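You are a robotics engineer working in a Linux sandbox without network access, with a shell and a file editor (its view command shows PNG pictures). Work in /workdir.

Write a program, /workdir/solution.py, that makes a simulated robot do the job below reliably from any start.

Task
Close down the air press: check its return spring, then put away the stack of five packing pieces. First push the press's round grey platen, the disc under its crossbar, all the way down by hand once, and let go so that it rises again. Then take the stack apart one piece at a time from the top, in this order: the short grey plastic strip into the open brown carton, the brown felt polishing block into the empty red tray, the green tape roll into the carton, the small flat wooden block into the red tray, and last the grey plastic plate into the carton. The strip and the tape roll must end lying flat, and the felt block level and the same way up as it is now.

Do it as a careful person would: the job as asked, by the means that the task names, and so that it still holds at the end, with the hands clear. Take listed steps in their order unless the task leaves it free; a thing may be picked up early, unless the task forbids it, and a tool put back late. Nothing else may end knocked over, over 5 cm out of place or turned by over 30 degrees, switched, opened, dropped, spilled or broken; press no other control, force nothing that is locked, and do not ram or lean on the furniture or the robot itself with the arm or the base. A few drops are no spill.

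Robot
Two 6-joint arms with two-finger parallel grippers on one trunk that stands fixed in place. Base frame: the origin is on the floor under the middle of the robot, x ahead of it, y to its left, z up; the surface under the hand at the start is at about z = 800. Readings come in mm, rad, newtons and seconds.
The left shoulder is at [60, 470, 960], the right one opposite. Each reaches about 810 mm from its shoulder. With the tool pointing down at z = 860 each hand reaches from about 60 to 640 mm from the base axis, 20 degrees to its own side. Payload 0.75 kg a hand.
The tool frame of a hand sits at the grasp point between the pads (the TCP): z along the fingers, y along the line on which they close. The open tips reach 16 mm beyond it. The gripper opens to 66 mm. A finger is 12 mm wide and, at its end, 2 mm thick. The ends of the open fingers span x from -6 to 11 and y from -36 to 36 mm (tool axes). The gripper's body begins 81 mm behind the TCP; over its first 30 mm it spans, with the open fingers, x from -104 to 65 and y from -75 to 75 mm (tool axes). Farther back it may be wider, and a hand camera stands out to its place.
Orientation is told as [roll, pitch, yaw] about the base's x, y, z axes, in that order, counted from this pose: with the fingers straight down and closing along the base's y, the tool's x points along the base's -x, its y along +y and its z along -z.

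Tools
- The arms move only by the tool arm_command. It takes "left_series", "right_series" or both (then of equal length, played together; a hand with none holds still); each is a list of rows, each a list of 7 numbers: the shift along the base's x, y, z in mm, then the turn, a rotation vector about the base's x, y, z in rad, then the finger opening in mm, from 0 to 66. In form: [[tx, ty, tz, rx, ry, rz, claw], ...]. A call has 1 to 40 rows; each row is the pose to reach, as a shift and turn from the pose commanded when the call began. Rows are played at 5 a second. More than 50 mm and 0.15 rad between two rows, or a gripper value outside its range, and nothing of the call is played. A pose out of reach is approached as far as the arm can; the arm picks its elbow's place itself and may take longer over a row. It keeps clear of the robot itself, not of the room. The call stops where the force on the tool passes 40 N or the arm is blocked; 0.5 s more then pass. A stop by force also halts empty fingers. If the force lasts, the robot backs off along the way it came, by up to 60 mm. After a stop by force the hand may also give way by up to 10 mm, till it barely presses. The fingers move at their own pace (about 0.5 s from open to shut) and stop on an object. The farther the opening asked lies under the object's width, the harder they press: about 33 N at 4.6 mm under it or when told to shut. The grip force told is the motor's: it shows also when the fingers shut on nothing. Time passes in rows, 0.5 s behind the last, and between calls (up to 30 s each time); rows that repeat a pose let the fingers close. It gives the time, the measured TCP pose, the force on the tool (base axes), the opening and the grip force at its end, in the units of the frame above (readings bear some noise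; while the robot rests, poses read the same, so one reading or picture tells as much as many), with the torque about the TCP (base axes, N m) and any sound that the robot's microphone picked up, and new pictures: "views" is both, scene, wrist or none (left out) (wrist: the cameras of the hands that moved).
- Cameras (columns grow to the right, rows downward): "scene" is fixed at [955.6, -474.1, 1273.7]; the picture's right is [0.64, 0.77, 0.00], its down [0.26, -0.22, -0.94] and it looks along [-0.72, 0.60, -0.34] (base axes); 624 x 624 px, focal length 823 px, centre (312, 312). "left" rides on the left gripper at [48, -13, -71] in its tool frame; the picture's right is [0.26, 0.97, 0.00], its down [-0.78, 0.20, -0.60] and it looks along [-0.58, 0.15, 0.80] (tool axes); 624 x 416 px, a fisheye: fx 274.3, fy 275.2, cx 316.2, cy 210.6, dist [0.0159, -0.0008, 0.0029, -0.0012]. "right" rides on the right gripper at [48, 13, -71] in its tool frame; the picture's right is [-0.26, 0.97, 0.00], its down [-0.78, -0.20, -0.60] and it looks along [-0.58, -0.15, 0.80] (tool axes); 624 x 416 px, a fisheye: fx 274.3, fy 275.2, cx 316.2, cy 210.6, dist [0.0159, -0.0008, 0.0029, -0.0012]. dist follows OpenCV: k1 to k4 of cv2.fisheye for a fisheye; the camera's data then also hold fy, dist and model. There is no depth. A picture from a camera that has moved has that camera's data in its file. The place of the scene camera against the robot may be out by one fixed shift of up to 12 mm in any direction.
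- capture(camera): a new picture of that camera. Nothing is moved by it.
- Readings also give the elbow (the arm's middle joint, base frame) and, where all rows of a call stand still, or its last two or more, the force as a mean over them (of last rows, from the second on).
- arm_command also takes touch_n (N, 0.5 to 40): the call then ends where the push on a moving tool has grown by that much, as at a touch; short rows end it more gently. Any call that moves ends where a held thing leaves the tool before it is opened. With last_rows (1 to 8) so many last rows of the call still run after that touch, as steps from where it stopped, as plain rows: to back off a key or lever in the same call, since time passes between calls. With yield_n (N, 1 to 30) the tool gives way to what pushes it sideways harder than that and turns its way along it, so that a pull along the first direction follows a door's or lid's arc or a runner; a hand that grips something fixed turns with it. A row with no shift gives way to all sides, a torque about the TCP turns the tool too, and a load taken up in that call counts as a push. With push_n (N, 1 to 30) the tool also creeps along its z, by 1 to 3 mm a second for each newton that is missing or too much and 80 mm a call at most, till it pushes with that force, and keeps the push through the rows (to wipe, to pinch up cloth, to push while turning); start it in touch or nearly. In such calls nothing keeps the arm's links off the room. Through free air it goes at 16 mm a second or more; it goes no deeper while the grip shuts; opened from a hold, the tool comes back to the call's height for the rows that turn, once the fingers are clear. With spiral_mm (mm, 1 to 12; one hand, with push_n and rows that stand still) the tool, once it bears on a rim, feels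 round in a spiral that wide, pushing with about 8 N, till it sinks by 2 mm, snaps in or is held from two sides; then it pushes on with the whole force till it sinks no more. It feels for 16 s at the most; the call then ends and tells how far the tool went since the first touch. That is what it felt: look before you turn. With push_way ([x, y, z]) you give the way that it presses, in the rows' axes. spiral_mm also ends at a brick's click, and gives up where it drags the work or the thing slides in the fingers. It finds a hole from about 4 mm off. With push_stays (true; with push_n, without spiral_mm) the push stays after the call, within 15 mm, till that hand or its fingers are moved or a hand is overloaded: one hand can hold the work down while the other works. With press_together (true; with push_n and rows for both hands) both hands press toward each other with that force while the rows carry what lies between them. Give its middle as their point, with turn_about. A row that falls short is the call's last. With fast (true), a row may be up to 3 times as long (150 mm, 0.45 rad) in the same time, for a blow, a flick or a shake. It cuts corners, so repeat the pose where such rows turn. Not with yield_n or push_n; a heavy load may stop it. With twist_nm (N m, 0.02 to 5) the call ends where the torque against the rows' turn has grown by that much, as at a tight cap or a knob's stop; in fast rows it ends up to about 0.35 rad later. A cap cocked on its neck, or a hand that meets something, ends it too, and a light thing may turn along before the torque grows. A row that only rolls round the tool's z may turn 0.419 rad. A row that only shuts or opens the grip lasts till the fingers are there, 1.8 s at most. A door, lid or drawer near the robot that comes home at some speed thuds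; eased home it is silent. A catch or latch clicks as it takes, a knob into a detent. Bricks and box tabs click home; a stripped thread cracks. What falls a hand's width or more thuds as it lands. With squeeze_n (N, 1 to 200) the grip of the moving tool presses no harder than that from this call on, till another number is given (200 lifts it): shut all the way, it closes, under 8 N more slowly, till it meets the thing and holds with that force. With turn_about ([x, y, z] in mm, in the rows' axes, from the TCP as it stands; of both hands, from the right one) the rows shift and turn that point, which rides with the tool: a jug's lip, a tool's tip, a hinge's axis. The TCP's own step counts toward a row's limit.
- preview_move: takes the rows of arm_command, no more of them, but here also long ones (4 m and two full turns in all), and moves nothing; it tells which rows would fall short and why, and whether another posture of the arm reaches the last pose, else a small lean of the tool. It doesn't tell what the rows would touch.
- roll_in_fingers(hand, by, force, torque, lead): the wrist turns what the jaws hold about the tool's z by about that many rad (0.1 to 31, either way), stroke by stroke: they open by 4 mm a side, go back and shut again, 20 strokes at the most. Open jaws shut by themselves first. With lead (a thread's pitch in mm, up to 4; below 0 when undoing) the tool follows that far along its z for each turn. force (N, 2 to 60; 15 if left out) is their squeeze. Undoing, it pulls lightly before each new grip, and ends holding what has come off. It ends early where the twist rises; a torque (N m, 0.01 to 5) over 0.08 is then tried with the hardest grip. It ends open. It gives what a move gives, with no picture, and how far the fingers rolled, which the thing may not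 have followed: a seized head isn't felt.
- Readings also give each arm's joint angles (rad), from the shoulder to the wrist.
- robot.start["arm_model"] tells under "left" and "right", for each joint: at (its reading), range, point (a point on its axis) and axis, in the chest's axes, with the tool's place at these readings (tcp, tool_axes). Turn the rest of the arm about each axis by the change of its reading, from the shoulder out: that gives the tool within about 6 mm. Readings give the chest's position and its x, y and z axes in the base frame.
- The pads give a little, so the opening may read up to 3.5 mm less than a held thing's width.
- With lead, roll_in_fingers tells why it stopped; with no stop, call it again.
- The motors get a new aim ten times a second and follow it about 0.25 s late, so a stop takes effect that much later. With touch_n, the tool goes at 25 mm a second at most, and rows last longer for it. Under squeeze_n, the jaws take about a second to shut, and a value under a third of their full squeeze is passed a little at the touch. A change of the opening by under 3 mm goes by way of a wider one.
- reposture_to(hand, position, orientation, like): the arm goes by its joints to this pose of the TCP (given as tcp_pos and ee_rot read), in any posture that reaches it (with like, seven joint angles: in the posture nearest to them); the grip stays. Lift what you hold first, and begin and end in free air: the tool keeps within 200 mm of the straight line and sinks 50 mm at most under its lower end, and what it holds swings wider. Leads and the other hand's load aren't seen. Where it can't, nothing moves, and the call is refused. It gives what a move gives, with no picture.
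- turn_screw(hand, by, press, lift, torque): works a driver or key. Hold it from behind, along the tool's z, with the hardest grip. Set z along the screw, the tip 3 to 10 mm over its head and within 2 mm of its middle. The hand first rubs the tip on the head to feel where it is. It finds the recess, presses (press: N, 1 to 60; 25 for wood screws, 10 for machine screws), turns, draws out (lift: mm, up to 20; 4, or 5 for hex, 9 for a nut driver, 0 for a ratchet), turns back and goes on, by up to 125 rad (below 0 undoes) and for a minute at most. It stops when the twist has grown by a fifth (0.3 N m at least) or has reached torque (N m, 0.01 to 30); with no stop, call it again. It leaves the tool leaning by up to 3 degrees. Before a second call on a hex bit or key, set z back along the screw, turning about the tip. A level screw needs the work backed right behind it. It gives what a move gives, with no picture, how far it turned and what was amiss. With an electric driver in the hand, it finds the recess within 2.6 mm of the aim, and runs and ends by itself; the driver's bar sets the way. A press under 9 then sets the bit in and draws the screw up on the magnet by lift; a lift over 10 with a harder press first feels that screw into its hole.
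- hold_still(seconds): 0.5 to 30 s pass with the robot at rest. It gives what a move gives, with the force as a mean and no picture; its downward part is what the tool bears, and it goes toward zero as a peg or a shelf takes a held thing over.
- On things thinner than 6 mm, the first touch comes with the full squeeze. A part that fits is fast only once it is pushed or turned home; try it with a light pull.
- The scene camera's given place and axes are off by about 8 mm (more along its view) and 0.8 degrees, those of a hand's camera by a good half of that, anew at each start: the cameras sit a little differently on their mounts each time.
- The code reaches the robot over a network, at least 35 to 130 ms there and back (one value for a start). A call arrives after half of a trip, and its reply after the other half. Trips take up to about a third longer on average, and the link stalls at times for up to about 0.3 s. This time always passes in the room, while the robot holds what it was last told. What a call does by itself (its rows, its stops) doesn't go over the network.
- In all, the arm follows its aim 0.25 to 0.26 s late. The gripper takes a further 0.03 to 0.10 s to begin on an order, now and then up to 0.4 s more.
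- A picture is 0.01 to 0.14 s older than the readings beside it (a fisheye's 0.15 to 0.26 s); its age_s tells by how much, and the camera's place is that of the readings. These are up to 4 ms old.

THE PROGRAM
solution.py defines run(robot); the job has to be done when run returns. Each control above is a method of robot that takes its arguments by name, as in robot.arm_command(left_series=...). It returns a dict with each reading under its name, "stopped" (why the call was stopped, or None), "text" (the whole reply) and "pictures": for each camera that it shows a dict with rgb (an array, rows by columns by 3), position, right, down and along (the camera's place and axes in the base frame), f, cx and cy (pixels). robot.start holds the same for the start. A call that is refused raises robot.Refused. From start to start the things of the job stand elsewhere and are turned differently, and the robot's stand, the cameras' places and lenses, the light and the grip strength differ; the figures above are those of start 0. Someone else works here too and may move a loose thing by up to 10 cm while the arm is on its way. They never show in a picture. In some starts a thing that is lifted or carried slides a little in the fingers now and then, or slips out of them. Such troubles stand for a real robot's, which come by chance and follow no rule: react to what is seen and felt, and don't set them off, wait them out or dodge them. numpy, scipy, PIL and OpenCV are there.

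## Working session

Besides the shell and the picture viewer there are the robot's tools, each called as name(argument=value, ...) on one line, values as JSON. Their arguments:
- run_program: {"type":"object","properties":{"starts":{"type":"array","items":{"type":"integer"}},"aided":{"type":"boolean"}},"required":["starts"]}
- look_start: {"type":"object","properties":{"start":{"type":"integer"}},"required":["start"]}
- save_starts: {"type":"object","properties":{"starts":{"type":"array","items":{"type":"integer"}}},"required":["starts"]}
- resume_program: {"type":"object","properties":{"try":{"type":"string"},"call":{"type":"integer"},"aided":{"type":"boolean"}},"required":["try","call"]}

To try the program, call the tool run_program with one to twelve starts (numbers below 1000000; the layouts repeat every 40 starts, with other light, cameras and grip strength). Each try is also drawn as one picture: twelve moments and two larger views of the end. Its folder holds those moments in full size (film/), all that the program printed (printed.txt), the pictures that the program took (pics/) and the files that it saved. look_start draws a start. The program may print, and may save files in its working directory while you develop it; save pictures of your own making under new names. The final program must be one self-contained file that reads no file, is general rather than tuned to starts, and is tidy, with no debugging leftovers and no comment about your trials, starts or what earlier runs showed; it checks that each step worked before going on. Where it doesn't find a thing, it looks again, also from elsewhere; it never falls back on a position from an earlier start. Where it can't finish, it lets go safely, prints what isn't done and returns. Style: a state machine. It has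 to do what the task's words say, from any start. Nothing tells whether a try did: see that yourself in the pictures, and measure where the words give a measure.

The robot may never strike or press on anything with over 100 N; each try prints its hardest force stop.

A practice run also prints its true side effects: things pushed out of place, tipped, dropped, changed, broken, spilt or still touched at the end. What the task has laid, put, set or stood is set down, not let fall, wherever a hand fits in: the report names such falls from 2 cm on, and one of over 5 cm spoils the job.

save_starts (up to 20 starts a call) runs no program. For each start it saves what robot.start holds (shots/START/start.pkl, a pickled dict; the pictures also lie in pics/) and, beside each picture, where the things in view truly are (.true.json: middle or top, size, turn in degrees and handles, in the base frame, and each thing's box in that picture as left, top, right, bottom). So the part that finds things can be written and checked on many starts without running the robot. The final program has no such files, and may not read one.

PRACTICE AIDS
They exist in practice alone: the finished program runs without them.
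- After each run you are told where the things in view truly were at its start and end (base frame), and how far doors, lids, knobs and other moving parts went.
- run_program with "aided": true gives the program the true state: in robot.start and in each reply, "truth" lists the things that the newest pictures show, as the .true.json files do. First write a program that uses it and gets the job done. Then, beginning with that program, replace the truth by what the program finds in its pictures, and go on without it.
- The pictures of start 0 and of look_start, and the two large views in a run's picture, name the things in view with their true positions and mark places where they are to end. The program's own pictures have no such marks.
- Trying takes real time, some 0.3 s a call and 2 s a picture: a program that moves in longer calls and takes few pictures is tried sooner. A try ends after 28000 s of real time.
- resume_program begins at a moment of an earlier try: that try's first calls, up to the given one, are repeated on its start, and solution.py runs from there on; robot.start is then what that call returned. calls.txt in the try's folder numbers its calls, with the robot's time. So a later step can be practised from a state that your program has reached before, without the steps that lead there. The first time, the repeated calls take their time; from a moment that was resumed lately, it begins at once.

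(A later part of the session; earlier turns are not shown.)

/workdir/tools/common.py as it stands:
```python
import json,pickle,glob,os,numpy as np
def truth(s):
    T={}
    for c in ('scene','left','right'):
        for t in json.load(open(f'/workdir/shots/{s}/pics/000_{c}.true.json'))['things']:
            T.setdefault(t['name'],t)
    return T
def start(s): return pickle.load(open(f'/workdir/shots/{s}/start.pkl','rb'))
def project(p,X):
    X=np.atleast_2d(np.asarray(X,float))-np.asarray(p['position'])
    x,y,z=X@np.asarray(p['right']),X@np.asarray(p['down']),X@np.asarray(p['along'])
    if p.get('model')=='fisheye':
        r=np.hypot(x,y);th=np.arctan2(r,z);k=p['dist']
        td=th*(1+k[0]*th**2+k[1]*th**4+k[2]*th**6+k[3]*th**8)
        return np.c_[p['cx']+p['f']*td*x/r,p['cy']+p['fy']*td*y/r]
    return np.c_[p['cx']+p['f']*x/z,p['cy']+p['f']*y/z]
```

```bash
cd /workdir && cat src/d_plan.py
```

```text
# ------------------------------------------------------------------ planning

DOWN = np.diag([-1.0, 1.0, -1.0])   # the tool pointing down, its camera looking ahead
ROOMY = 30.0                        # gaps wider than this are all alike


def pointing(yaw, tilt=0.0, heading=0.0):
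    """Tool rotation: turned by yaw about the vertical, then its tips swung out toward a heading."""
    axis = np.stack([np.sin(heading), -np.cos(heading), 0 * heading], -1)
    return turn(axis * np.asarray(tilt)[..., None]) @ about(Z, yaw) @ DOWN


def least(*values):
    """A smooth minimum, so that the second worst of several margins counts as well."""
    return -1.5 * np.logaddexp.reduce(-np.array(np.broadcast_arrays(*values)) / 1.5)


def clearance(solids, poses, obstacles, level=BENCH):
    """For each pose of the moving solids: the least gap to all that stands higher than a level."""
    shape, poses = poses.shape[:-2], poses.reshape(-1, 4, 4)
    corners = place(poses, np.vstack([solid.corners for solid in solids]))
    low, high = corners.min((0, 1)) - ROOMY, corners.max((0, 1)) + ROOMY
    height = corners[..., 2].min(1) - level
    gap, edges = np.where(height < -1, height, ROOMY), [np.zeros((1, 3))]
    for thing in obstacles:
        for solid in thing.body:
            extent = place(thing.pose, solid.corners)
            if (extent.max(0) > low).all() and (extent.min(0) < high).all() and extent[:, 2].max() > level + 2:
                gap = np.minimum(gap, solid.distance(place(inv(thing.pose), corners)).min(1))
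                points = place(thing.pose, solid.points)
                edges.append(points[((points > low) & (points < high)).all(1)])
    for part in np.array_split(np.arange(len(poses)), len(poses) // 100 + 1):
        points = place(inv(poses[part]), np.vstack(edges))
        gap[part] = np.min([gap[part]] + [solid.distance(points).min(1) for solid in solids], axis=0)
    return gap.reshape(shape)


def plan_route(arm, goal, solids, obstacles):
    """Joint path to a pose: up, across at the lowest height that clears the obstacles, and down."""
    ends = np.array([arm.tool(), goal])
    wanted = min(18, clearance(solids, ends, obstacles).min() - 1)
    routes = []
    for height in ends[:, 2, 3].max() + np.arange(0, 300, 15):
        path = arm.joints[None]
        for pose in [shifted(end, Z * (height - end[2, 3])) for end in ends if end[2, 3] < height - 3] + [goal]:
            path = np.vstack([path, arm.path_to(pose, 22, path[-1])])
        routes.append((clearance(solids, arm.tool(path), obstacles).min(), path[1:]))
        if routes[-1][0] >= wanted:
            break
    return max(routes, key=lambda route: round(route[0]))[1]


class Push:
    """A way to push the platen with one finger of the open hand, clear of the rest of the press.

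    This near to full reach, the friction of a sinking arm reads as a force that, on top of the
    spring's, trips the force stop. So the push is made in strokes of the waist and the wrist, and
    the arm sinks between them, while the finger merely holds the platen. The numbers of a push are
    the finger's side and its spot on the platen (along and across the crossbar); at a stroke's end,
    the hand's swing about the line from the shoulder and its roll; how much more it is rolled at a
    stroke's start; and the elbow's bend at the end.
    """

    SPREAD = np.array([0, 3, 2, 0.15, 0.2, 0.2, 0.08])
    LEAST_BEND = 0.35
    STROKE = 38.0   # the longest single stroke
    FLEX = 0.0025   # by so much the elbow straightens per mm of a stroke, so that its friction helps

    def __init__(self, arm, press):
        self.arm, self.press = arm, press
        guesses = grid([-1, 1], [0], [23], np.arange(-1.6, 1.6, 0.15), circle(24) - np.pi, [0], [0.45, 0.7])
        self.refine(np.stack(guesses, 1), np.geomspace(1, 0.15, 14))

    def refine(self, guesses, scales):
        def mutate(numbers, scale):
            return numbers + scale * self.SPREAD * RANDOM.normal(size=numbers.shape)

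        self.numbers = evolve(guesses, lambda numbers, _: self.rate(numbers), mutate, scales, 12, 12)
        self.merit = self.rate(self.numbers[None])[0]

    def update(self):
        """Adapt the push to what has been seen."""
        self.refine(self.numbers[None], np.geomspace(0.4, 0.1, 12))

    def stand_off(self, distance):
        return self.poses([-35], self.STROKE)[0] @ frame(-distance * Z)

    def poses(self, depths, to_go=0, numbers=None):
        """Tool poses at these depths (below 0: over the platen) with so much of a stroke to go."""
        numbers = self.numbers if numbers is None else numbers
        side, along, across, swing, roll, more_roll, bend = numbers.T[..., None]
        arm, (depths, to_go) = self.arm, np.broadcast_arrays(depths, to_go)
        lever = place(nudged(frame(), arm.errors[Arm.HAND]), self.fingertip(side)) + arm.hand * Z
        lever = lever @ turn(arm.errors[Arm.HAND][3:])

        def triangle(depth, bend):
            """Shoulder, wrist and fingertip; the wrist's height is middle + radius * cos(swing)."""
            spot = np.broadcast_arrays(along, across - 0.3 * depth.clip(max=0), PLATEN_TOP + 5 - depth)
            spot = place(self.press.pose, np.stack(spot, -1) @ about(Z, BAR_ANGLE).T)
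            x, y, z = np.moveaxis(spot - place(arm.base(arm.errors), arm.shoulder), -1, 0)
            span, length = np.sqrt(x * x + y * y + z * z), norm(lever, axis=-1)
            stretch, slope = abs(arm.upper + arm.fore * np.exp(1j * bend)), np.arccos(z / span)
            kink = np.arccos(np.clip((span ** 2 + length ** 2 - stretch ** 2) / (2 * span * length), -1, 0.999))
            return (frame(spot, about(Z, np.arctan2(y, x)) @ about(Y, slope)), kink,
                    z - length * np.cos(slope) * np.cos(kink), length * np.sin(slope) * np.sin(kink))

        *_, middle, radius = triangle(depths + to_go, bend)
        wrist = middle + radius * np.cos(swing) - arm.fore * self.FLEX * to_go
        tip, kink, middle, radius = triangle(depths, bend + self.FLEX * to_go)
        swing = np.sign(swing) * np.arccos(np.clip((wrist - middle) / radius, -1, 1))
        rotation = about(Z, swing) @ about(Y, kink) @ about(Z, roll + more_roll * to_go / self.STROKE)
        return tip @ frame(0 * Z, rotation @ turn(np.cross(unit(lever), Z))) @ frame(-self.fingertip(side))

    @staticmethod
    def fingertip(side):
        return TIP + np.multiply.outer(side, Y * WIDE_OPEN / 2)

    def rate(self, numbers):
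        poses = self.poses([-35, -15, 0, 19, 38, 32, 51, 70], self.STROKE * np.array([1, 1, 1, 0.5, 0, 1, 0.5, 0]), numbers)
        hand = self.arm.solids(WIDE_OPEN)
        fingers, body = (clearance(part, poses, [self.press], BENCH + 62).min(1) for part in (hand[:2], hand[2:]))
        rim = PLATEN_RADIUS - 2 - norm(numbers[:, 1:3], axis=1)
        spare, slack = self.arm.solve(poses)[1].min(1), numbers[:, 6] - self.LEAST_BEND
        shortfall = np.minimum([spare, rim - 6, 100 * slack, 30 * (abs(numbers[:, 3]) - 0.55)], 0).sum(0)
        sweep = norm(twist_between(poses[:, 2], poses[:, -1])[:, 3:], axis=1)
        return least(1.6 * fingers, body, 1.5 * rim, 3 + 20 * slack) + 2 * shortfall - 3 * sweep

    def depth(self):
        """How far the finger has the platen pushed in."""
        return PLATEN_TOP + 5 - place(inv(self.press.pose) @ self.arm.tool(), self.fingertip(self.numbers[0]))[2]

    def is_bearing(self):
        """Whether the finger bears the spring."""
        reach = unit(self.arm.reach(self.arm.joints))
        return self.arm.force @ unit(Z - reach[2] * reach) > 12 and self.depth() < PLATEN_STROKE + 7

    def withdraw(self):
        if self.depth() > -20:
            self.glide(max(self.depth() - self.STROKE, -5), self.STROKE)
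            self.glide(-35, self.STROKE)

    def glide(self, depth, to_go):
        """Move to a pose of the push without pushing on; a platen that is in follows the finger."""
        now, options = self.depth(), np.arange(self.STROKE + 1)
        wound = options[np.argmin(norm(self.arm.solve(self.poses(now, options))[0] - self.arm.joints, axis=1))]
        rows = int(max(abs(depth - now), abs(to_go - wound)) / 8) + 1
        depths, to_go = np.linspace((now, wound), (depth, to_go), rows + 1)[1:].T
        self.bear(depths, to_go, (depths > -0.1) * (8 + 0.13 * depths))

    def stroke(self):
        """Wind the arm up with the finger on the platen, then push on as far as one stroke goes."""
        start = max(self.depth() - 3, 0)
        end = min(start + self.STROKE, PLATEN_STROKE + 8)
        self.glide(start, end - start)
        depths = np.linspace(start, end, int((end - start) / 3.8) + 2)[1:]
        self.bear(depths, end - depths, 23 + 0.15 * depths)

    def bear(self, depths, to_go, forces):
        self.arm.lean(self.arm.solve(self.poses(depths, to_go))[0], self.fingertip(self.numbers[0]), forces)


def grasps(piece, width):
    """Tool poses, in the piece's frame, that take it from above where it has this width."""
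    poses = [np.zeros((0, 4, 4))]
    pitch = np.linspace(-0.9, 0.9, 13)
    for axis, middle, span in piece.grips:
        down = -piece.pose[2, :3]
        if span == width and abs(axis @ down) < 0.7:
            down = unit(down - axis * (axis @ down))
            thickness = np.ptp(piece.corners @ down)
            depth = np.minimum(thickness / 2 - min(0.2 * thickness, 4) - 5 * abs(np.sin(pitch)), 8)
            poses.append(frame(middle, np.c_[np.cross(axis, down), axis, down] @ about(Y, pitch))
                         @ frame(np.outer(depth / np.cos(pitch), Z) - TIP))
    return np.concatenate(poses)


class Transfer:
    """A way for one arm to take a piece and to lay it in a container, right way up.

    Its numbers are the index of the grasp, and the piece's x, y and yaw in the container.
    """

    SPREAD = np.array([0.7, 8, 8, 0.3])
    APPROACH_GAP, RELEASE_GAP = 16.0, 9.0     # by so much the fingers are wider than the piece

    def __init__(self, world, arm, width, piece, container, follower):
        self.world, self.arm, self.width = world, arm, width
        self.piece, self.container, self.follower = piece, container, follower
        self.opening = min(width + self.APPROACH_GAP, WIDE_OPEN)
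        self.grasps, self.merit, self.origin = grasps(piece, width), -np.inf, piece.pose
        self.grasps = self.grasps[self.strain(piece.pose @ self.grasps) < 10] if len(self.grasps) else []
        if len(self.grasps):
            poses = piece.pose @ self.grasps
            gaps = clearance(arm.solids(self.opening), poses, self.obstacles(), piece.bottom())
            self.costs = self.strain(poses) + np.maximum(5 - gaps, 0) + 2 * np.arccos(-poses[:, 2, 2].clip(-1, 1))
            self.choose_spot()

    def obstacles(self):
        return [thing for thing in self.world.standing() if thing is not self.piece]

    def contents(self):
        return [thing for thing in self.obstacles() if thing is not self.container and self.container.holds(thing)]

    def strain(self, poses):
        """What it costs to work at, and over, poses that are near the limits of the arm."""
        spare = np.minimum(*self.arm.solve(np.array([poses, shifted(poses, 55 * Z)]))[1])
        return 0.1 * np.maximum(40 - spare, 0) + np.maximum(12 - spare, 0)

    def choose_spot(self):
        """Search the whole container: its floor or, failing that, the top of what it holds."""
        for self.on_top in (False, True):
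            limits = np.r_[len(self.grasps) / 2, self.container.size[:2] / 2 - 30, np.pi]
            guesses = RANDOM.uniform(-limits, limits, (1500, 4)) + (limits[0] - 0.5, 0, 0, 0)
            self.refine(guesses, np.geomspace(1, 0.1, 9), 30)
            if self.gaps(self.numbers[None])[0].min() > 1 or not self.contents():
                break

    def update(self):
        """Adapt the spot to how the piece really sits in the hand, and to what has been seen."""
        self.grasps, self.costs = inv(self.piece.pose)[None], np.zeros(1)
        merit = self.merit
        self.refine(self.numbers[None], np.geomspace(0.4, 0.05, 6), 8)
        if self.merit < min(merit - 1, 1):
            self.choose_spot()

    def refine(self, guesses, scales, keep):
        def mutate(numbers, scale):
            return numbers + scale * self.SPREAD * RANDOM.normal(size=numbers.shape)

        self.numbers = evolve(guesses, lambda numbers, _: self.rate(numbers), mutate, scales, keep, 7)
        self.merit = self.rate(self.numbers[None])[0]

    def level(self):
        """The height at which the piece comes to rest."""
        return max([self.container.bottom() + 3] + [thing.top() for thing in self.contents() if self.on_top])

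    def chosen(self, numbers):
        return np.rint(numbers[..., 0]).astype(int).clip(0, len(self.grasps) - 1)

    def spots(self, numbers):
        middles = place(self.container.pose, numbers[..., 1:] * (1, 1, 0))
        middles[..., 2] = self.level() + self.piece.size[2] / 2
        return frame(middles, about(Z, numbers[..., 3] + np.arctan2(*self.container.pose[1::-1, 0])))

    def gaps(self, numbers):
        """The gaps around the piece and around the hand that lets go of it."""
        spots, around = self.spots(numbers), (self.obstacles(), self.level())
        hand = self.arm.solids(min(self.width + self.RELEASE_GAP, WIDE_OPEN))
        inside = (self.container.size[:2] / 2 - abs(numbers[:, 1:3])).min(1)
        return (np.minimum(inside, clearance(self.piece.body, spots, *around)),
                clearance(hand, spots @ self.grasps[self.chosen(numbers)], *around))

    def rate(self, numbers):
        spots, chosen, contents = self.spots(numbers), self.chosen(numbers), self.contents()
        margin = ROOMY
        if self.on_top and contents:    # near the middle of what is to carry it
            middle = np.average([thing.pose[:2, 3] for thing in contents], 0, [thing.size.prod() for thing in contents])
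            margin = 12 - 0.5 * norm(spots[:, :2, 3] - middle, axis=1)
        elif self.follower and not contents:    # leave a corner free for the piece that follows
            radius, *corner = grid(np.arange(25, 50, 1.5), (-1, 1), (-1, 1), [0])
            centres = np.stack(corner, 1) * (self.container.size / 2 - 2.5 - radius[:, None])
            centres = place(inv(spots) @ self.container.pose, centres) * (1, 1, 0)
            margin = np.minimum(self.piece.body[0].distance(centres), radius).max(1)
            margin -= norm(self.follower.corners[:, :2], axis=1).max()
        return least(*self.gaps(numbers), margin, 10) - self.costs[chosen] - self.strain(spots @ self.grasps[chosen])

    def grasp_pose(self):
        return self.piece.pose @ self.grasps[self.chosen(self.numbers)]

    def release_pose(self):
        return self.spots(self.numbers) @ self.grasps[self.chosen(self.numbers)]

    def hover_pose(self):
        return shifted(self.release_pose(), (self.container.top() + 12 - self.level()) * Z)

    def is_gripped(self):
        return -5 < self.arm.opening - self.width < 7
```

```bash
cd /workdir && cat src/e_job.py
```

```text
# ------------------------------------------------------------------ the job

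class Job:
    """The state machine. Each state is a method that checks its own work and gives the next one."""

    SURVEY = [(290, 100, 1050, 0.0, 0.0), (270, 250, 1020, 0.7, 0.1), (330, 150, 1000, 1.5, 0.0),
              (280, -30, 1020, -0.8, 0.1), (340, 60, 1010, -0.2, 0.45)]     # x, y outward, z, yaw, tilt
    HOVER = 45.0        # height over a grasp from which it is checked
    PATIENCE = 6        # setbacks allowed in one step

    def __init__(self, robot):
        self.robot = robot
        self.arms = [Arm(robot, "right"), Arm(robot, "left")]
        self.press = make_press()
        tray = make_container("red tray", 150, 130, 32, "red")
        carton = make_container("carton", 118, 118, 45, "brown")
        self.steps = [(make_block("strip", 86, 18, 16, "grey"), carton), (make_felt_block(), tray),
                      (make_tape_roll(), carton), (make_block("wooden block", 43, 50, 8, "brown"), tray),
                      (make_block("plate", 87, 51, 15, "grey"), carton)]
        self.containers = [tray, carton]
        self.world = World(self.arms, self.containers + [piece for piece, _ in self.steps] + [self.press])
        self.arm = self.push = self.transfer = None
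        self.pushed, self.setbacks, self.complaints = False, 0, []

    def run(self):
        state = self.survey
        while state:
            try:
                state = state()
            except (Setback, self.robot.Refused) as trouble:
                print(f"Setback in '{state.__name__}': {trouble}")
                self.setbacks += 1
                state = self.recover if self.setbacks < self.PATIENCE + 3 else None
        undone = ["the platen is not pushed all the way down"] * (not self.pushed) + self.complaints
        undone += [f"the {piece.name} is not laid in the {container.name}" for piece, container in self.steps]
        print("Not done: " + "; ".join(undone) + "." if undone else "The job is done.")

    # ---- moves and looks that the states share

    def held(self):
        return next((thing for thing in self.world.known() if thing.holder), None)

    def travel(self, pose, claw=None, arm=None):
        arm, held = arm or self.arm, self.held()
        solids = arm.solids(max(arm.opening, claw or 0))
        if held and held.holder is arm:
            solids = solids + [Solid(place(held.pose, held.body[0].corners), step=100)]
        arm.follow(plan_route(arm, pose, solids, self.world.standing()), claw)

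    def park(self, arm):
        pose = frame((250, 450 * arm.side, 1100), DOWN)
        if norm((arm.tool() - pose)[:3, 3]) > 40:
            self.travel(pose, arm=arm)

    def use(self, arm):
        self.arm = arm
        for other in self.arms:
            if other is not arm:
                self.park(other)

    def look(self, *wanted):
        """Take in a picture, which must show the wanted things. Tells whether one has moved."""
        view, held = self.arm.photograph(), self.held()
        if held:
            if not self.transfer.is_gripped():
                raise Setback(f"the {held.name} is not in the hand")
            self.world.doubt(held, SLIP)
        moved = [self.world.has_moved(view, thing) for thing in wanted if thing is not held]
        verdicts = self.world.observe(view)
        for thing in wanted:
            if not verdicts.get(thing):
                if thing is not held:
                    self.world.forget(thing)
                raise Setback(f"the {thing.name} is not seen where it should be")
        return any(moved)

    # ---- finding things

    def survey(self):
        """Look over the bench with each hand in turn, till all is found and both are calibrated."""
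        world, views = self.world, []
        for arm in self.arms:
            if arm.calibrated and not self.missing():
                continue
            self.use(arm)
            own, elsewhere = [], min(self.setbacks, 1) * RANDOM.uniform(-1, 1, 3) * (40, 60, 0)
            for x, y, z, yaw, tilt in self.SURVEY:
                rotation = pointing(-arm.side * yaw, tilt, -0.3 * arm.side)
                self.travel(frame(elsewhere + (x, arm.side * y, z), rotation), WIDE_OPEN)
                own.append(arm.photograph())
            if not arm.calibrated:
                world.align_camera(own)
                if not world.known():
                    any(world.find([view], thing, world.resting_guesses) for thing in self.containers for view in own)
                arm.calibrated = world.calibrate(own, self.containers)
            views += own * arm.calibrated
            if views:
                self.find_missing(views)
        if self.missing() or not all(arm.calibrated for arm in self.arms):
            raise Setback("not found: " + ", ".join(thing.name for thing in self.missing() or self.containers))
        return self.next_step

    def missing(self):
        needed = {thing for step in self.steps for thing in step} | {self.press}
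        return [thing for thing in self.world.things if thing.pose is None and thing in needed]

    def find_missing(self, views):
        world = self.world
        for thing in self.containers + [self.press]:
            if thing.pose is None:
                world.find(views, thing, world.press_guesses if thing is self.press else world.resting_guesses)
        pieces = [piece for piece, _ in self.steps]
        for top in range(min(2, len(pieces) - 1)):     # the stack, with or without its top piece
            stack, heights = make_stack(pieces[top:])
            if all(piece.pose is None for piece in pieces[top:]):
                pose = world.locate(views, stack, world.resting_guesses)
                for piece, height in zip(pieces[top:], heights if pose is not None else ()):
                    world.put(piece, shifted(pose, height * Z), FOUND / 3)
        for piece in pieces[::-1]:
            if piece.pose is None:
                world.find(views, piece, world.resting_guesses)

    def next_step(self):
        if not self.pushed:
            return self.approach_platen
        return self.choose_grasp if self.steps else self.finish

    # ---- the press

    def approach_platen(self):
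        push = self.push = max((Push(arm, self.press) for arm in self.arms), key=lambda push: push.merit)
        self.use(push.arm)
        self.travel(push.stand_off(90), WIDE_OPEN)
        self.look(self.press)
        push.update()
        self.arm.move(push.stand_off(8), 10)
        self.look(self.press)
        push.update()
        self.arm.move(push.poses([-9], push.STROKE)[0], 8, within=2.5)
        return self.push_platen

    def push_platen(self):
        """Stroke on until the platen is at the end of its travel."""
        deepest = 0
        for _ in range(14):
            try:
                self.push.stroke()
            except Blocked:
                continue
            depth = self.push.depth()
            if not self.push.is_bearing():
                raise Setback("the finger is not on the platen")
            if depth > PLATEN_STROKE - 0.5 or PLATEN_STROKE - 6 < depth < deepest + 1.5:
                self.pushed, self.setbacks = True, 0
                return self.release_platen
            deepest = depth
        raise Setback("the platen does not go all the way down")

    def release_platen(self):
        self.push.withdraw()
        self.look(self.press)
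        self.arm.move(self.push.stand_off(90), 12)
        self.push = None
        return self.next_step

    # ---- the stack

    def choose_grasp(self):
        (piece, container), *later = self.steps
        follower = next((other for other, target in later if target is container), None)
        self.transfer = max((Transfer(self.world, arm, width, piece, container, follower)
                             for arm in self.arms for width in {grip[2] for grip in piece.grips}),
                            key=lambda transfer: transfer.merit - 0.1 * transfer.width)
        if self.transfer.merit < -15:
            raise Setback(f"no way is found to bring the {piece.name} into the {container.name}")
        self.use(self.transfer.arm)
        return self.reach

    def reach(self):
        transfer, piece = self.transfer, self.transfer.piece
        self.travel(shifted(transfer.grasp_pose(), self.HOVER * Z), transfer.opening)
        self.world.doubt(piece, 3 * FLAT)
        if self.look(piece):
            return self.choose_grasp
        self.arm.move(shifted(transfer.grasp_pose(), (min(piece.size[2], 24) + 6) * Z), 10, within=2.5)
        self.world.doubt(piece, FLAT)
        if self.look(piece):
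            return self.choose_grasp
        return self.grasp

    def grasp(self):
        arm, piece = self.arm, self.transfer.piece
        arm.move(self.transfer.grasp_pose(), 6, within=1.5)
        arm.grip(self.transfer.width - 8, rows=5)
        if not self.transfer.is_gripped():
            raise Setback(f"the fingers did not close on the {piece.name}")
        self.transfer.origin = piece.pose
        self.world.put(piece, inv(arm.tool()) @ piece.pose, FREE, holder=arm)
        return self.lift

    def lift(self):
        self.arm.move(shifted(self.arm.tool(), 22 * Z), 6)
        self.look(self.transfer.piece)
        self.transfer.update()
        return self.carry

    def carry(self):
        transfer = self.transfer
        for _ in range(5):
            if transfer.merit < -12:
                break
            self.travel(transfer.hover_pose())
            self.look(transfer.container, transfer.piece)
            transfer.update()
            if norm(twist_between(self.arm.tool(), transfer.hover_pose()) / FREE) < 12:
                return self.set_down
        raise Setback(f"no room is found in the {transfer.container.name}")

    def set_down(self):
        arm, transfer, piece = self.arm, self.transfer, self.transfer.piece
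        arm.move(transfer.hover_pose(), 8, within=2.5)
        arm.move(shifted(transfer.release_pose(), 6 * Z), 6)
        self.look(transfer.container, piece)
        transfer.update()
        arm.move(transfer.release_pose(), 4, within=2.5)
        self.let_go()
        return self.inspect

    def let_go(self):
        arm, piece = self.arm, self.held()
        self.world.put(piece, arm.tool() @ piece.pose, 2 * FREE)
        arm.grip(self.transfer.width + Transfer.RELEASE_GAP, rows=4)
        arm.move(shifted(arm.tool(), 65 * Z), 9)

    def inspect(self):
        piece, container = self.steps[0]
        self.look(container, piece)
        if not container.holds(piece) or piece.pose[2, 2] < np.cos(0.5 if self.transfer.on_top else 0.13):
            raise Setback(f"the {piece.name} does not lie flat in the {container.name}")
        self.steps.pop(0)
        self.setbacks = 0
        return self.next_step

    # ---- setbacks and the end

    def recover(self):
        """Free the hand, laying back what it holds, and then look over the bench again."""
        arm, held = self.arm, self.held()
        if self.push:
            push, self.push = self.push, None
            push.withdraw()
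            arm.move(push.stand_off(90), 12)
        elif held and self.transfer.is_gripped():
            back = self.transfer.origin @ inv(held.pose)
            self.travel(shifted(back, 22 * Z))
            arm.move(back, 5, within=2.5)
            self.let_go()
        else:
            if held:
                self.world.forget(held)
            arm.grip(arm.opening + Transfer.RELEASE_GAP)
            arm.move(shifted(arm.tool(), max(BENCH + 140 - arm.tool()[2, 3], 5) * Z), 10)
        return self.survey if self.setbacks < self.PATIENCE else self.finish

    def finish(self):
        for arm in sorted(self.arms, key=lambda arm: arm is not self.arm):
            self.park(arm)


def run(robot):
    Job(robot).run()
```

```bash
cd /workdir && cat runs/026_start0/notes.txt | cut -c1-170; cat tools/dev.py; cat tools/t13.py; cat tools/t12.py; ls runs | tail -30; ls runs/026_start0
```

```text
11 locate red tray 1 [ 295.7 -182.   816. ] y172 t0 [417. 417.]
11 locate carton 5 [427.  157.2 822.5] y75 t0 [809. 809.]
11 locate press 5 [661.3 -52.9 800. ] y43 t0 [1889. 2206.]
11 locate stack 5 [377.8 -41.  845. ] y-91 t0 [2015. 2762.]
22 survey red t[ 318.3 -172.8  816. ] y170 t0; carto[418.8 162.1 822.5] y75 t0; strip[377.8 -41.  882. ] y-91 t0; press[638.2 -42.7 800. ] y47 t0 t80
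26  look pr:660/1098
28 MOVED press [664.7 -45.2 800. ] y39 t0
28  look pr:893/1369
33 push right -0.3 [  -1.    -4.    23.8  -44.5 -151.4   16.6   45.3]
34  d-0.5 at -4,25 F24,13
35  d25.0 at -4,25 F5,30
36  d12.4 at -3,21 F23,19
37 STOP stopped in row 3 (right hand): F at 40 N  13
38  d8.6 at -4,22 F30,11
39 STOP stopped in row 12 (right hand): F at 44 N  12
40  d11.5 at -3,25 F2,21
41 STOP stopped in row 4 (right hand): F at 49 N  13
42  d8.1 at -4,25 F32,4
43  d26.3 at -5,26 F23,34
44 STOP stopped in row 2 (right hand): F at 42 N  7
45  d12.5 at -3,26 F-7,22
46 STOP stopped in row 10 (right hand): F at 49 N  12
47  d12.4 at -3,26 F18,16
48 STOP stopped in row 12 (right hand): F at 51 N  12
49  d11.4 at -3,26 F18,19
50 STOP stopped in row 4 (right hand): F at 40 N  13
51  d6.4 at -3,25 F20,11
52 STOP stopped in row 3 (right hand): F at 40 N  12
53  d1.9 at -4,26 F13,10
54  d25.0 at -5,27 F11,33
55  d11.4 at -5,22 F24,18
56 STOP stopped in row 12 (right hand): F at 50 N  13
57  d12.1 at -4,25 F13,17
58 STOP stopped in row 3 (right hand): F at 40 N  13
59  d7.8 at -4,25 F-10,4
60 STOP stopped in row 13 (right hand): F at 45 N  13
60 PRINT Setback in 'push_platen': the platen does not go all the way down
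61  d-1.9 at -3,24 F12,1
62  d-36.2 at -2,33 F24,-9
63 survey red t[ 321.7 -171.4  816. ] y170 t0; carto[420.4 164.1 822.5] y75 t0; strip[377.8 -41.  882. ] y-91 t0; press[660.4 -44.6 800. ] y39 t0 t178
65 MOVED press [656.9 -42.1 800. ] y-1 t0
65  look pr:747/807
67  look pr:759/850
72 push right -2.9 [ -1.    5.3  20.9 -40.3  59.8  12.1  35.6]
73  d-0.4 at 4,25 F27,12
74  d43.5 at 0,21 F-1,23
75  d30.3 at 4,24 F1,24
76 STOP stopped in row 11 (right hand): F at 50 N  11
77  d38.8 at 4,20 F17,24
78 STOP stopped in row 4 (right hand): F at 47 N  10
79  d28.8 at 5,21 F17,18
80 STOP stopped in row 3 (right hand): F at 40 N  12
81  d19.6 at 5,19 F-20,11
82 STOP stopped in row 4 (right hand): F at 40 N  14
83  d16.8 at 5,20 F-22,15
84 STOP stopped in row 3 (right hand): F at 40 N  13
85  d15.2 at 4,21 F-26,10
86  d64.8 at -2,18 F-3,26
87  d50.8 at 2,13 F5,27
88 STOP stopped in row 2 (right hand): F at 48 N  7
89  d34.6 at 4,14 F12,25
90 STOP stopped in row 3 (right hand): F at 46 N  12
91  d25.4 at 4,14 F36,14
92 STOP stopped in row 11 (right hand): F at 40 N  12
93  d39.4 at 3,13 F9,26
94 STOP stopped in row 6 (right hand): F at 45 N  9
95  d35.0 at 4,14 F11,25
96 STOP stopped in row 3 (right hand): F at 55 N  12
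97  d26.2 at 4,13 F-18,20
98 STOP stopped in row 7 (right hand): F at 40 N  12
99  d31.3 at 4,13 F11,22
100 STOP stopped in row 8 (right hand): F at 44 N  12
100 PRINT Setback in 'push_platen': the platen does not go all the way down
101  d25.4 at 2,13 F8,10
102  d-34.6 at 8,32 F1,-8
103 survey red t[ 322.1 -171.5  816. ] y170 t0; carto[421.  164.  822.5] y75 t0; strip[377.8 -41.  882. ] y-91 t0; press[656. -41. 800.] y-1 t0 t267
107  look pr:937/1049
109  look pr:999/1074
110 push left 7.9 [   1.     4.5   22.5   31.5 -144.5  -34.    72.2]
111  d-2.3 at 3,24 F22,12
112  d41.4 at 3,25 F-3,27
113 STOP stopped in row 4 (left hand): F at 40 N  7
114  d32.3 at 3,24 F-7,21
115 SOUND heard: thud
115  d72.4 at 2,26 F-7,33
116 STOP stopped in row 4 (left hand): F at 42 N  7
116 PRINT Setback in 'release_platen': stopped in row 4 (left hand): the force on the tool passed its limit at 42 N (the readings are from after the stop); the commanded 
117  d49.2 at 2,26 F6,12
118  d-45.9 at 5,27 F7,-9
119 survey red t[ 322.1 -172.4  816. ] y170 t0; carto[420.7 163.4 822.5] y75 t0; strip[377.8 -41.  882. ] y-91 t0; press[656.7 -42.  800. ] y-0 t0 t323
119 PLAN strip left w18 m4.1 [377.8 -39.  895.9] y-91 t26
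120 STOP reach 40
121 STOP reach 7
122  look re:149/160 ca:277/297 st:80/105 fe:34/69 pr:719/812
126  look re:202/221 st:304/454 fe:325/383 ta:108/113 pr:302/362
133  grasp w17.0 miss [-1.3  1.3 -2.4]
135  look re:146/151 st!53/350 fe:419/511 ta:172/172 pr:362/442 [0. 0. 0. 0. 0. 0.]
135 PRINT Setback in 'lift': the strip is not seen where it should be
140 survey red t[ 325.7 -179.5  816. ] y170 t0; carto[426.9 154.6 822.5] y75 t0; strip[370.3 -41.8 881.3] y-87 t0; press[665.2 -51.6 800.1] y-0 t0 t366
140 PLAN strip left w18 m4.3 [370.4 -42.2 894.8] y-87 t17
142  look re:237/262 st:327/384 fe:316/408 ta:106/114 pl!6/61 pr:300/329
144  look re:227/248 st:340/461 fe:360/440 ta:109/157 pl:62/85 pr:305/357
147  grasp w17.0 miss [-1.2  1.2  0.9]
149  look re:117/138 st:263/374 fe:399/460 ta:153/171 pl:55/70 pr:342/384 [ 0.6  0.7  3.1 -2.6 -5.2  0.7]
151  look ca:459/462 st:303/367 pr:125/206 [ 1.   0.9  3.4 -2.1 -6.4  1. ]
155  look ca:580/588 st:348/367 [ 1.   0.9  3.6 -2.  -6.8  1.1]
159  look ca:528/532 st:358/362 pr:93/173
159  laid [423.8 172.6 811.1] y15 t3 off [-1.4 -2.3  0.5  1.3  2.9  0.4] gaps [6.8 7.9] t403
160 PLAN felt block right w40 m8.3 [376.3 -41.4 866.3] y-90 t0
162  look re:284/296 fe:535/557 ta:130/151 pl:105/179 pr:58/89
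164  look re:282/291 fe:586/603 ta:142/151 pl:117/179 pr:38/75
168  grasp w38.8 miss [0.5 2.1 1.3]
170  look re:189/189 fe:654/690 ta:180/192 pl:118/189 pr:46/78 [-0.   0.5 -0.   1.2  2.2  0.4]
173  look re:442/482 ca:85/85 fe:658/690 ta:89/91 pr!60/147 [-0.   0.4 -0.1  1.2  2.6  0.4]
177  look re:604/647 fe:654/697 ta:107/110 pr!13/86 [-0.4  0.2  0.2  1.2  1.9  0.8]
183  look re:605/632 fe:457/484 ta:84/84 pr!60/125
183  laid [ 352.3 -168.6  819.6] y123 t2 off [-2.6 -0.4  1.1 -0.7 -2.   0.3] gaps [10.2 10.8] t462
184 PLAN tape roll left w12 m4.7 [352.6 -29.1 843. ] y88 t9
187  look re:123/141 ca:124/124 ta:349/349 pl:180/214
191  look re:115/134 ca:144/165 ta:382/382 pl:190/231
197  grasp w13.9 miss [0.7 0.9 1.2]
199  look re:115/136 ca!70/145 ta:402/407 pl:173/183 [-3.   1.2 -0.7  0.  -0.5  0.1]
201  look ca:435/473 ta:402/407 [-2.8  1.2 -0.8  0.  -0.1  0.2]
204  look ca:697/704 st:42/72 ta:391/391 [-2.9  1.1 -0.9  0.3 -1.4  0.2]
210 STOP reach 6
212  look ca:567/596 st!55/117 ta:286/286
212  laid [441.5 130.5 814.8] y-85 t0 off [-1.7 -0.6  2.6  0.2 -0.2 -0.2] gaps [5.2 8.9] t519
213 PLAN wooden block right w43 m8.6 [371.3 -40.8 832.8] y179 t9
216  look re:169/205 ca:201/202 st:68/74 fe:264/412 wo:381/384 pl:236/336
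218  look re:128/142 ca:151/156 fe:52/190 wo:456/472 pl:251/406
220  grasp w41.8 miss [-1.3  0.  -0.2]
222  look re:134/151 ca:164/172 fe:149/285 wo:365/396 pl!126/319 [-1.1 -0.4  0.7  0.4  0.3  0.9]
224 MOVED red tray [ 327.  -174.4  816. ] y170 t0
224  look re:735/739 ca!0/61 fe:194/214 wo:385/423 [-0.4 -0.2  0.2  0.1 -0.6  0.7]
227  look re:811/811 fe:278/558 wo:422/422 [-0.5 -0.2  0.2 -0.1 -0.6  0.6]
231 MOVED red tray [ 325.2 -171.   816.2] y170 t0
231  look re:716/716 fe:438/458 wo:330/330 pl:62/78
231  laid [ 296.2 -184.   808.1] y123 t0 off [ 1.4 -2.6  1.3  0.2 -0.2  0.6] gaps [10.4 10.7] t571
232 PLAN plate left w51 m6.2 [377.4 -30.1 819.2] y90 t9
235  look re:92/118 ca:164/183 st:93/97 pl:545/604
237  look re:73/107 ca:102/125 st:70/80 pl:560/652
240  grasp w50.3 miss [-0.8 -0.7 -1.1]
242  look re:74/111 ca:72/113 pl:515/657 [-0.4  0.9 -0.6 -0.   0.1 -0.5]
244  look ca:557/580 ta:101/103 pl:566/657 [-0.5  0.9 -0.6  0.   0.  -0.4]
247  look ca:645/651 ta:130/192 pl:591/657 [-0.5  1.  -0.5  0.1 -0.3 -0.3]
251  look ca:620/637 st:58/91 ta:111/139 pl:447/475
251  laid [433.  149.8 830.4] y-105 t0 off [-1.2 -0.6 -1.7 -0.2 -0.4 -0. ] gaps [8.9 9. ] t618
252 PRINT The job is done.
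import sys,glob,pickle,time,types; sys.path.insert(0,'/workdir/tools')
from common import truth,start
exec(compile(''.join(open(f).read() for f in sorted(glob.glob('/workdir/src/[a-y]_*.py'))),'sol','exec'))
np.set_printoptions(precision=1,suppress=True,linewidth=200)
NAMES={'strip':'short grey plastic strip','felt block':'felt polishing block','tape roll':'insulating tape','wooden block':'wooden packing piece','plate':'grey plastic plate','carton':'coaster carton','tray':'red parts tray','press':'press platen'}
def truepose(t):
    if 'yaw' not in t: return frame(t['centre'][:2]+[800])
    return frame(t['centre'][:2]+[np.mean(t['foot_top_z'])],about(Z,np.radians(t['yaw'])))
def overlay(world,view,rgb,things=None,k=2,gamma=.8):
    im=cv2.resize((255*(rgb/255.)**gamma).astype('u1'),None,fx=k,fy=k,interpolation=cv2.INTER_CUBIC)
    for t in things or list(view.cover):
        if t.pose is None: continue
        for so in t.looks:
            for u in (view.outline(t,so,(world.to_camera(view,t.holder)@t.pose)[None])[2]+.5)*k-.5: cv2.circle(im,(int(u[0]*16),int(u[1]*16)),14,(0,255,255),-1,cv2.LINE_AA,4)
    return im
def sheet(tiles,cols,path='/workdir/tmp/a.png'):
    tiles=list(tiles)+[tiles[0]*0]*(-len(tiles)%cols)
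    cv2.imwrite(path,np.vstack([np.hstack(tiles[i:i+cols]) for i in range(0,len(tiles),cols)])[...,::-1])
__name__='x';exec(open('/workdir/tools/t12.py').read())
print({k:v for k,v in truth(0).items() if k in('press platen','insulating tape')})
for run in ('011_start3','011_start9','014_start9','015_start1','020_start3'):
    L,a,V=load(run);press=make_press();tray=make_container('tray',150,130,32,'red');W=World([a],[press,tray]);W.align_camera(V)
    for v in V:
        if W.find([v],tray): break
    for u in V:
        if u is not v: W.observe(u)
    t0=time.time();G=W.press_guesses(V);t1=time.time();W.find(V,press,G)
    print(run,G[0,:2,3],G[:,:2,3].std(0),press.pose[:3,3],np.degrees(press.pose[1,0]),[np.ravel(v.evidence(press,(W.to_camera(v)@press.pose)[None])).round() for v in V],t1-t0,time.time()-t1)
exec(open('/workdir/tools/dev.py').read())
def load(run,h='right',n=5):
    L=pickle.load(open(f'/workdir/runs/{run}/log.pkl','rb'));a=Arm(types.SimpleNamespace(start=L[0]),h);V=[]
    for r in L[1:]:
        if h in r.get('pictures',{}) and len(V)<n: a.read(r);V.append(View(a,r['pictures'][h]['rgb']))
    return L,a,V
if __name__=='__main__':
    tiles=[]
    for run,xy in (('020_start3',(700.6,-97.1)),):
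        L,a,V=load(run);press=make_press();W=World([a],[press]);W.align_camera(V)
        W.put(press,frame(xy+(800,)),FLAT*[8,8,0,0,0,.5]+SEATED)
        for v in V+V: W.observe(v)
        for v in V:
            im=overlay(W,v,v.rgb,k=1)
            for so in press.body[6:12]:
                for u in v.lens.pixels(place(W.to_camera(v)@press.pose,so.corners.reshape(2,8,3).mean(1))): cv2.circle(im,tuple(map(int,u)),3,(255,255,0),-1)
            tiles.append(im)
    sheet(tiles,2)
003_start0
004_start20
005_start10
005_start4
006_start4
007_start3
007_start9
008_start3
009_start3
010_start9
011_start3
011_start9
012_start9
013_start9
014_start9
015_start1
015_start3
016_start1
017_start1
018_start1
019_start1
020_start1
020_start3
021_start1
022_start3
023_start3
024_start3
025_start3
026_start0
calls.txt
film
film.png
log.pkl
notes.txt
pics
printed.txt
snap.pkl
solution.py
```

View /workdir/runs/026_start0/film.png

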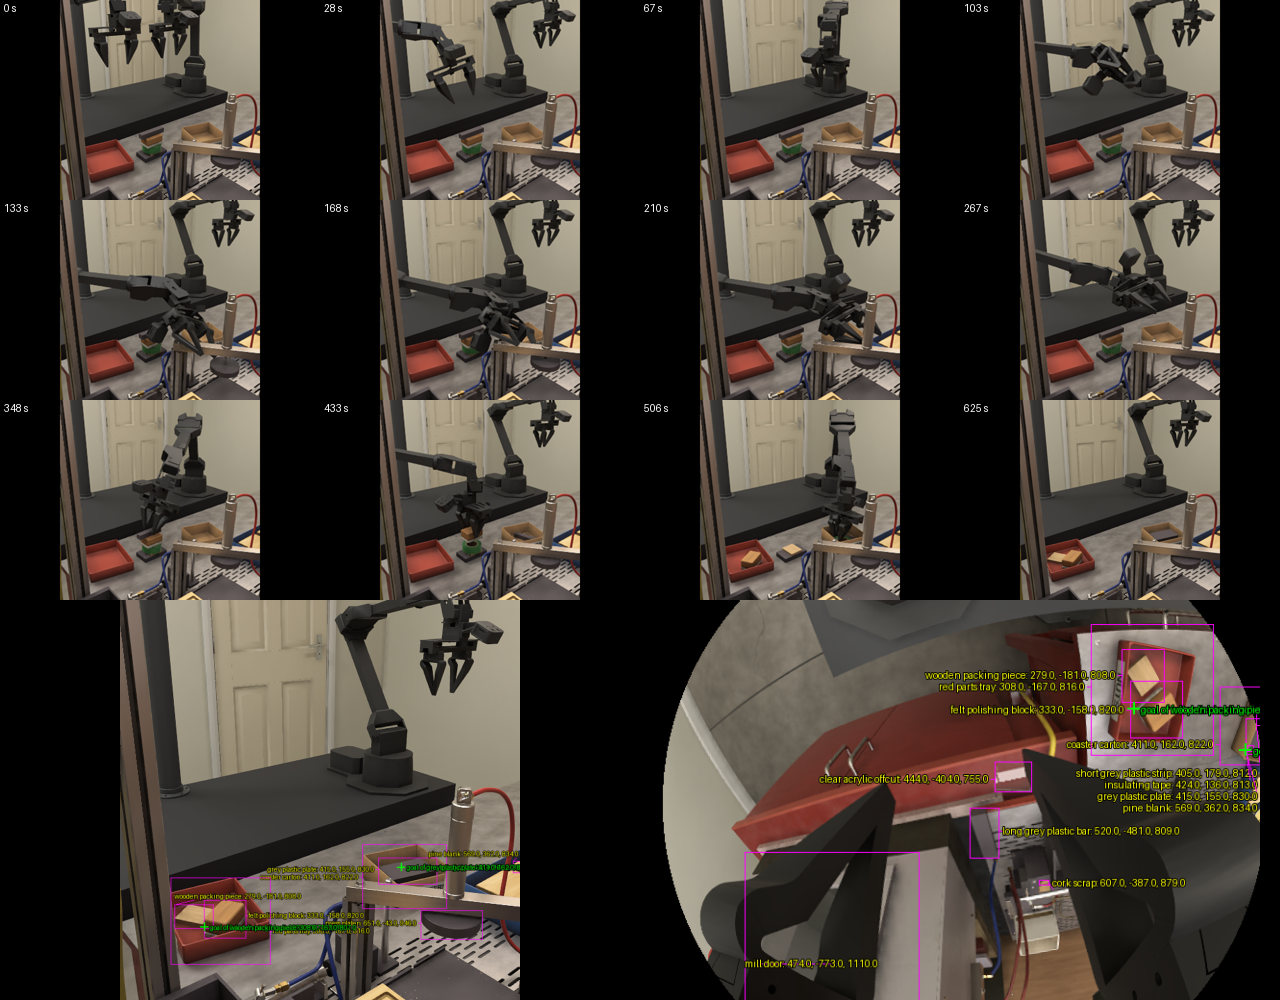

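```bash
cd /workdir && cat tmp/exp11.py; cat tools/mkres2.py; head -c 3500 runs/025_start3/notes.txt; grep -n "def lean" -A18 runs/025_start3/solution.py; cat tools/t9.py; cat tools/common.py | head -30
```

```text
def run(robot):
    a=mkarm(robot,ST[1]);a.errors,a.aim,a.stiction=map(np.array,ST[2:5]);press=make_press();press.pose=np.array(ST[5])
    p=Push(a,press);say(p.merit,p.numbers*[1,1,1,57,57,57,100])
    def info():
        u=unit(a.reach(a.joints));t=unit(np.cross(Z,u));d=p.depth();tip=frame(p.fingertip(p.numbers[0]))
        return 'depth %.1f'%d,'off',twist_between(p.poses([d])[0]@tip,a.tool()@tip)*[1,1,1,57,57,57],'sh %.3f bend %.3f'%(a.joints[1],a.joints[2]-a.crook),'F',np.array([u,t,np.cross(u,t)])@a.force,'|%.0f|'%norm(a.force),'t %.1f'%LOG[-1]['time']
    def do(f,*x,quiet=False,**k):
        try: f(*x,**k);ok=True
        except Blocked: ok=False
        if not quiet: say(*info())
        return ok
    do(a.move,shifted(a.tool(),30*Z),10);do(a.move,p.poses([-30],38)[0],10)
    down=lambda d:20+.17*np.minimum(d,70);up=lambda d:(d>0)*(8+.13*d)
    def short():
        u=unit(a.reach(a.joints));t=unit(np.cross(Z,u));d=p.depth();tip=frame(p.fingertip(p.numbers[0]));o=twist_between(p.poses([d])[0]@tip,a.tool()@tip)[:3]@about(Z,BAR_ANGLE)
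        return 'd%.0f o%.0f,%.0f s%d b%d F%.0f,%.0f'%(d,*o[:2],a.joints[1]*1e3,(a.joints[2]-a.crook)*1e3,u@a.force,np.cross(u,t)@a.force)
    for rep in range(3):
      for flex,drag,step in((.003,-9,3.5),(.002,-9,3.5),(.003,-11,2.2),(.003,-6,4.5)):
        p.FLEX=flex;out=[]
        for i in range(4):
            if do(a.move,p.poses([-9],38)[0],8,within=2.5,quiet=True): break
        def go(*x):
            ok=do(p.travel,*x,quiet=True);out.append(('' if ok else 'TRIP%s/%d '%(LOG[-1]['stopped'][15:17],len(LOG[-1]['args']['right_series'])))+short());return ok
        do(p.travel,[0],38,[4],0,quiet=True)
        d=np.linspace(1,38,int(37/step)+1);ok=go(d,38-d,down(d),drag)
        if ok:
            d=p.depth()-np.arange(1,6);ok=go(d,np.linspace(0,72-d[-1],6)[1:],up(d),4)
        if ok:
            d=np.linspace(d[-1]+2,77,int((75-d[-1])/step)+1);ok=go(d,72-d,down(d),drag)
        say(flex,drag,step,' | '.join(out))
        for i in range(4):
            d=np.linspace(p.depth()-3,-20,10)
            if do(p.travel,d,np.clip(p.depth()-d,0,38),up(d),np.where(d>0,0,-7),quiet=True): break
import sys,pickle,subprocess,numpy as np
run,f=sys.argv[1:3]
st=pickle.load(open(f'/workdir/runs/{run}/state.pkl','rb'))
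st=[x.tolist() if hasattr(x,'tolist') else x for x in st]
open('/workdir/tmp/_e.py','w').write(f'ST={st!r}\n'+open(f).read())
subprocess.run(['python','/workdir/tools/mkres.py',run,'/workdir/tmp/_e.py'])
0 -0.3460009812528301 [ -1.   -4.7  23.7 -35.3  49.   13.2  36.1]
1 depth -30.9 off [13.1 -2.7  0.  -9.5 -1.9  3.5] sh 1.124 bend 0.036 F [ 5.   2.  -7.7] |9| t 71.5
2 depth -21.5 off [ -0.4  -1.3   0.  -12.9 -17.9  -4.3] sh 1.009 bend 0.486 F [32.2  0.5 -9.3] |34| t 76.2
7 STOP stopped in row 16 (right hand): F at 40 N ( 16
7 0.003 -9 3.5 d31 o-4,-2 s1022 b383 F-2,25 | d26 o-1,1 s1094 b499 F3,18 | TRIP16/16 d61 o-5,3 s1061 b368 F8,6
14 0.002 -9 3.5 d37 o-4,-1 s1030 b385 F-2,22 | d36 o-2,3 s1096 b446 F5,17 | d71 o-4,1 s1075 b375 F1,28
22 STOP stopped in row 28 (right hand): F at 40 N ( 28
22 0.003 -11 2.2 d21 o-4,1 s1018 b357 F-16,25 | d20 o-2,4 s1093 b539 F5,13 | TRIP28/28 d57 o-5,4 s1056 b359 F17,2
30 STOP stopped in row 12 (right hand): F at 41 N ( 12
30 0.003 -6 4.5 d35 o-5,-1 s1028 b378 F18,25 | d31 o-2,0 s1086 b504 F-0,20 | TRIP12/12 d63 o-5,3 s1061 b376 F-3,2
41 0.003 -9 3.5 d34 o-5,0 s1022 b387 F-10,22 | d30 o-2,2 s1091 b495 F6,18 | d70 o-6,2 s1070 b375 F6,29
48 0.002 -9 3.5 d33 o-4,3 s1022 b387 F-7,24 | d32 o-1,4 s1096 b457 F5,16 | d71 o-3,3 s1075 b375 F11,27
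55 0.003 -11 2.2 d29 o-3,1 s1025 b366 F-17,24 | d24 o0,4 s1094 b511 F12,19 | d69 o-6,6 s1070 b361 F-26,29
56 STOP reach 13
65 0.003 -6 4.5 d37 o-5,2 s1025 b389 F4,24 | d31 o-0,5 s1093 b483 F3,19 | d71 o-5,4 s1070 b375 F-19,31
72 STOP stopped in row 13 (right hand): F at 40 N ( 16
72 0.003 -9 3.5 d31 o-4,1 s1028 b364 F-23,26 | d27 o-1,4 s1093 b504 F6,17 | TRIP13/16 d48 o-1,2 s1066 b408 F21,4
83 STOP stopped in row 14 (right hand): F at 40 N ( 16
83 0.002 -9 3.5 d30 o-5,1 s1020 b380 F-18,24 | d29 o-2,3 s1091 b469 F5,17 | TRIP14/16 d54 o-3,2 s1059 b406 F9,5
90 STOP stopped in row 26 (right hand): F at 40 N ( 26
90 0.003 -11 2.2 d26 o-4,1 s1020 b368 F-23,24 | d23 o1,4 s1094 b518 F11,16 | TRIP26/26 d60 o-3,3 s1059 b369 F-3,6
98 STOP stopped in row 12 (right hand): F at 43 N ( 12
98 0.003 -6 4.5 d34 o-7,-1 s1012 b406 F6,25 | d29 o-2,3 s1084 b511 F10,18 | TRIP12/12 d59 o-5,1 s1054 b411 F-6,4
389:    def lean(self, path, point, loads, drags, **options):
390-        """Move along a path of readings while a point of the tool bears the given forces.
391-
392-        Shoulder and elbow are to give the drags on top of those, for their own friction.
393-        """
394-        def aim(joints, before, load, drag):
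395-            way = np.clip((joints - before) / 0.002, -1, 1) * (1, 0, 0, 1, 1, 1)
396-            return (joints - self.lag(joints, way) - self.strain(joints, point, load)
397-                    - self.strain(joints, -self.hand * Z, drag))
398-
399-        self.leanings += 1      # the force read tells their present aims, but only on average
400-        felt = aim(self.joints, self.joints, self.load, self.force - self.load)
401-        self.aim = self.aim + (felt - self.aim) * (0, 1, 1, 0, 0, 0) / min(self.leanings, 3)
402-        self.play([aim(*row) for row in zip(path, [self.joints, *path], loads, drags)], **options)
403-        self.load = loads[-1]
404-
405-    def path_to(self, pose, step, joints=None):
406-        """Readings that take the tool along a straight line while the wrist joints turn evenly."""
407-        joints = self.joints if joints is None else joints
exec(open('/workdir/tools/dev.py').read())
for hnd,xy in [('left',(651,-43)),('right',(651,-43)),('left',(651,-93)),('right',(651,-93)),('right',(651,-143)),('right',(701,-143)),('right',(701,-93)),('right',(751,-193))]:
    a=Arm(types.SimpleNamespace(start=start(0)),hnd);press=make_press();press.pose=frame(xy+(800,));t0=time.time()
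    if len(sys.argv)>1: press.body=[b for i,b in enumerate(press.body) if str(i) not in sys.argv[1:]]
    p=Push(a,press);P=p.poses([0,38,70],[38,0,0]);z=P[:,:3,2]
    w=sorted((round(clearance([h],P,[types.SimpleNamespace(pose=press.pose,body=[b])],862).min(),1),i,j) for i,h in enumerate(a.solids(66)) for j,b in enumerate(press.body))[:4]
    print(hnd,xy,'%.1f'%p.merit,p.numbers[:3],np.degrees(p.numbers[3:]).round(),'tilt',np.degrees(np.arccos(-z[::2,2])).round(),'head',np.degrees(np.arctan2(z[::2,1],z[::2,0])).round(),[tuple(map(float,x)) for x in w],'%.0fs'%(time.time()-t0),flush=True)
import json,pickle,glob,os,numpy as np
def truth(s):
    T={}
    for c in ('scene','left','right'):
        for t in json.load(open(f'/workdir/shots/{s}/pics/000_{c}.true.json'))['things']:
            T.setdefault(t['name'],t)
    return T
def start(s): return pickle.load(open(f'/workdir/shots/{s}/start.pkl','rb'))
def project(p,X):
    X=np.atleast_2d(np.asarray(X,float))-np.asarray(p['position'])
    x,y,z=X@np.asarray(p['right']),X@np.asarray(p['down']),X@np.asarray(p['along'])
    if p.get('model')=='fisheye':
        r=np.hypot(x,y);th=np.arctan2(r,z);k=p['dist']
        td=th*(1+k[0]*th**2+k[1]*th**4+k[2]*th**6+k[3]*th**8)
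        return np.c_[p['cx']+p['f']*td*x/r,p['cy']+p['fy']*td*y/r]
    return np.c_[p['cx']+p['f']*x/z,p['cy']+p['f']*y/z]
```

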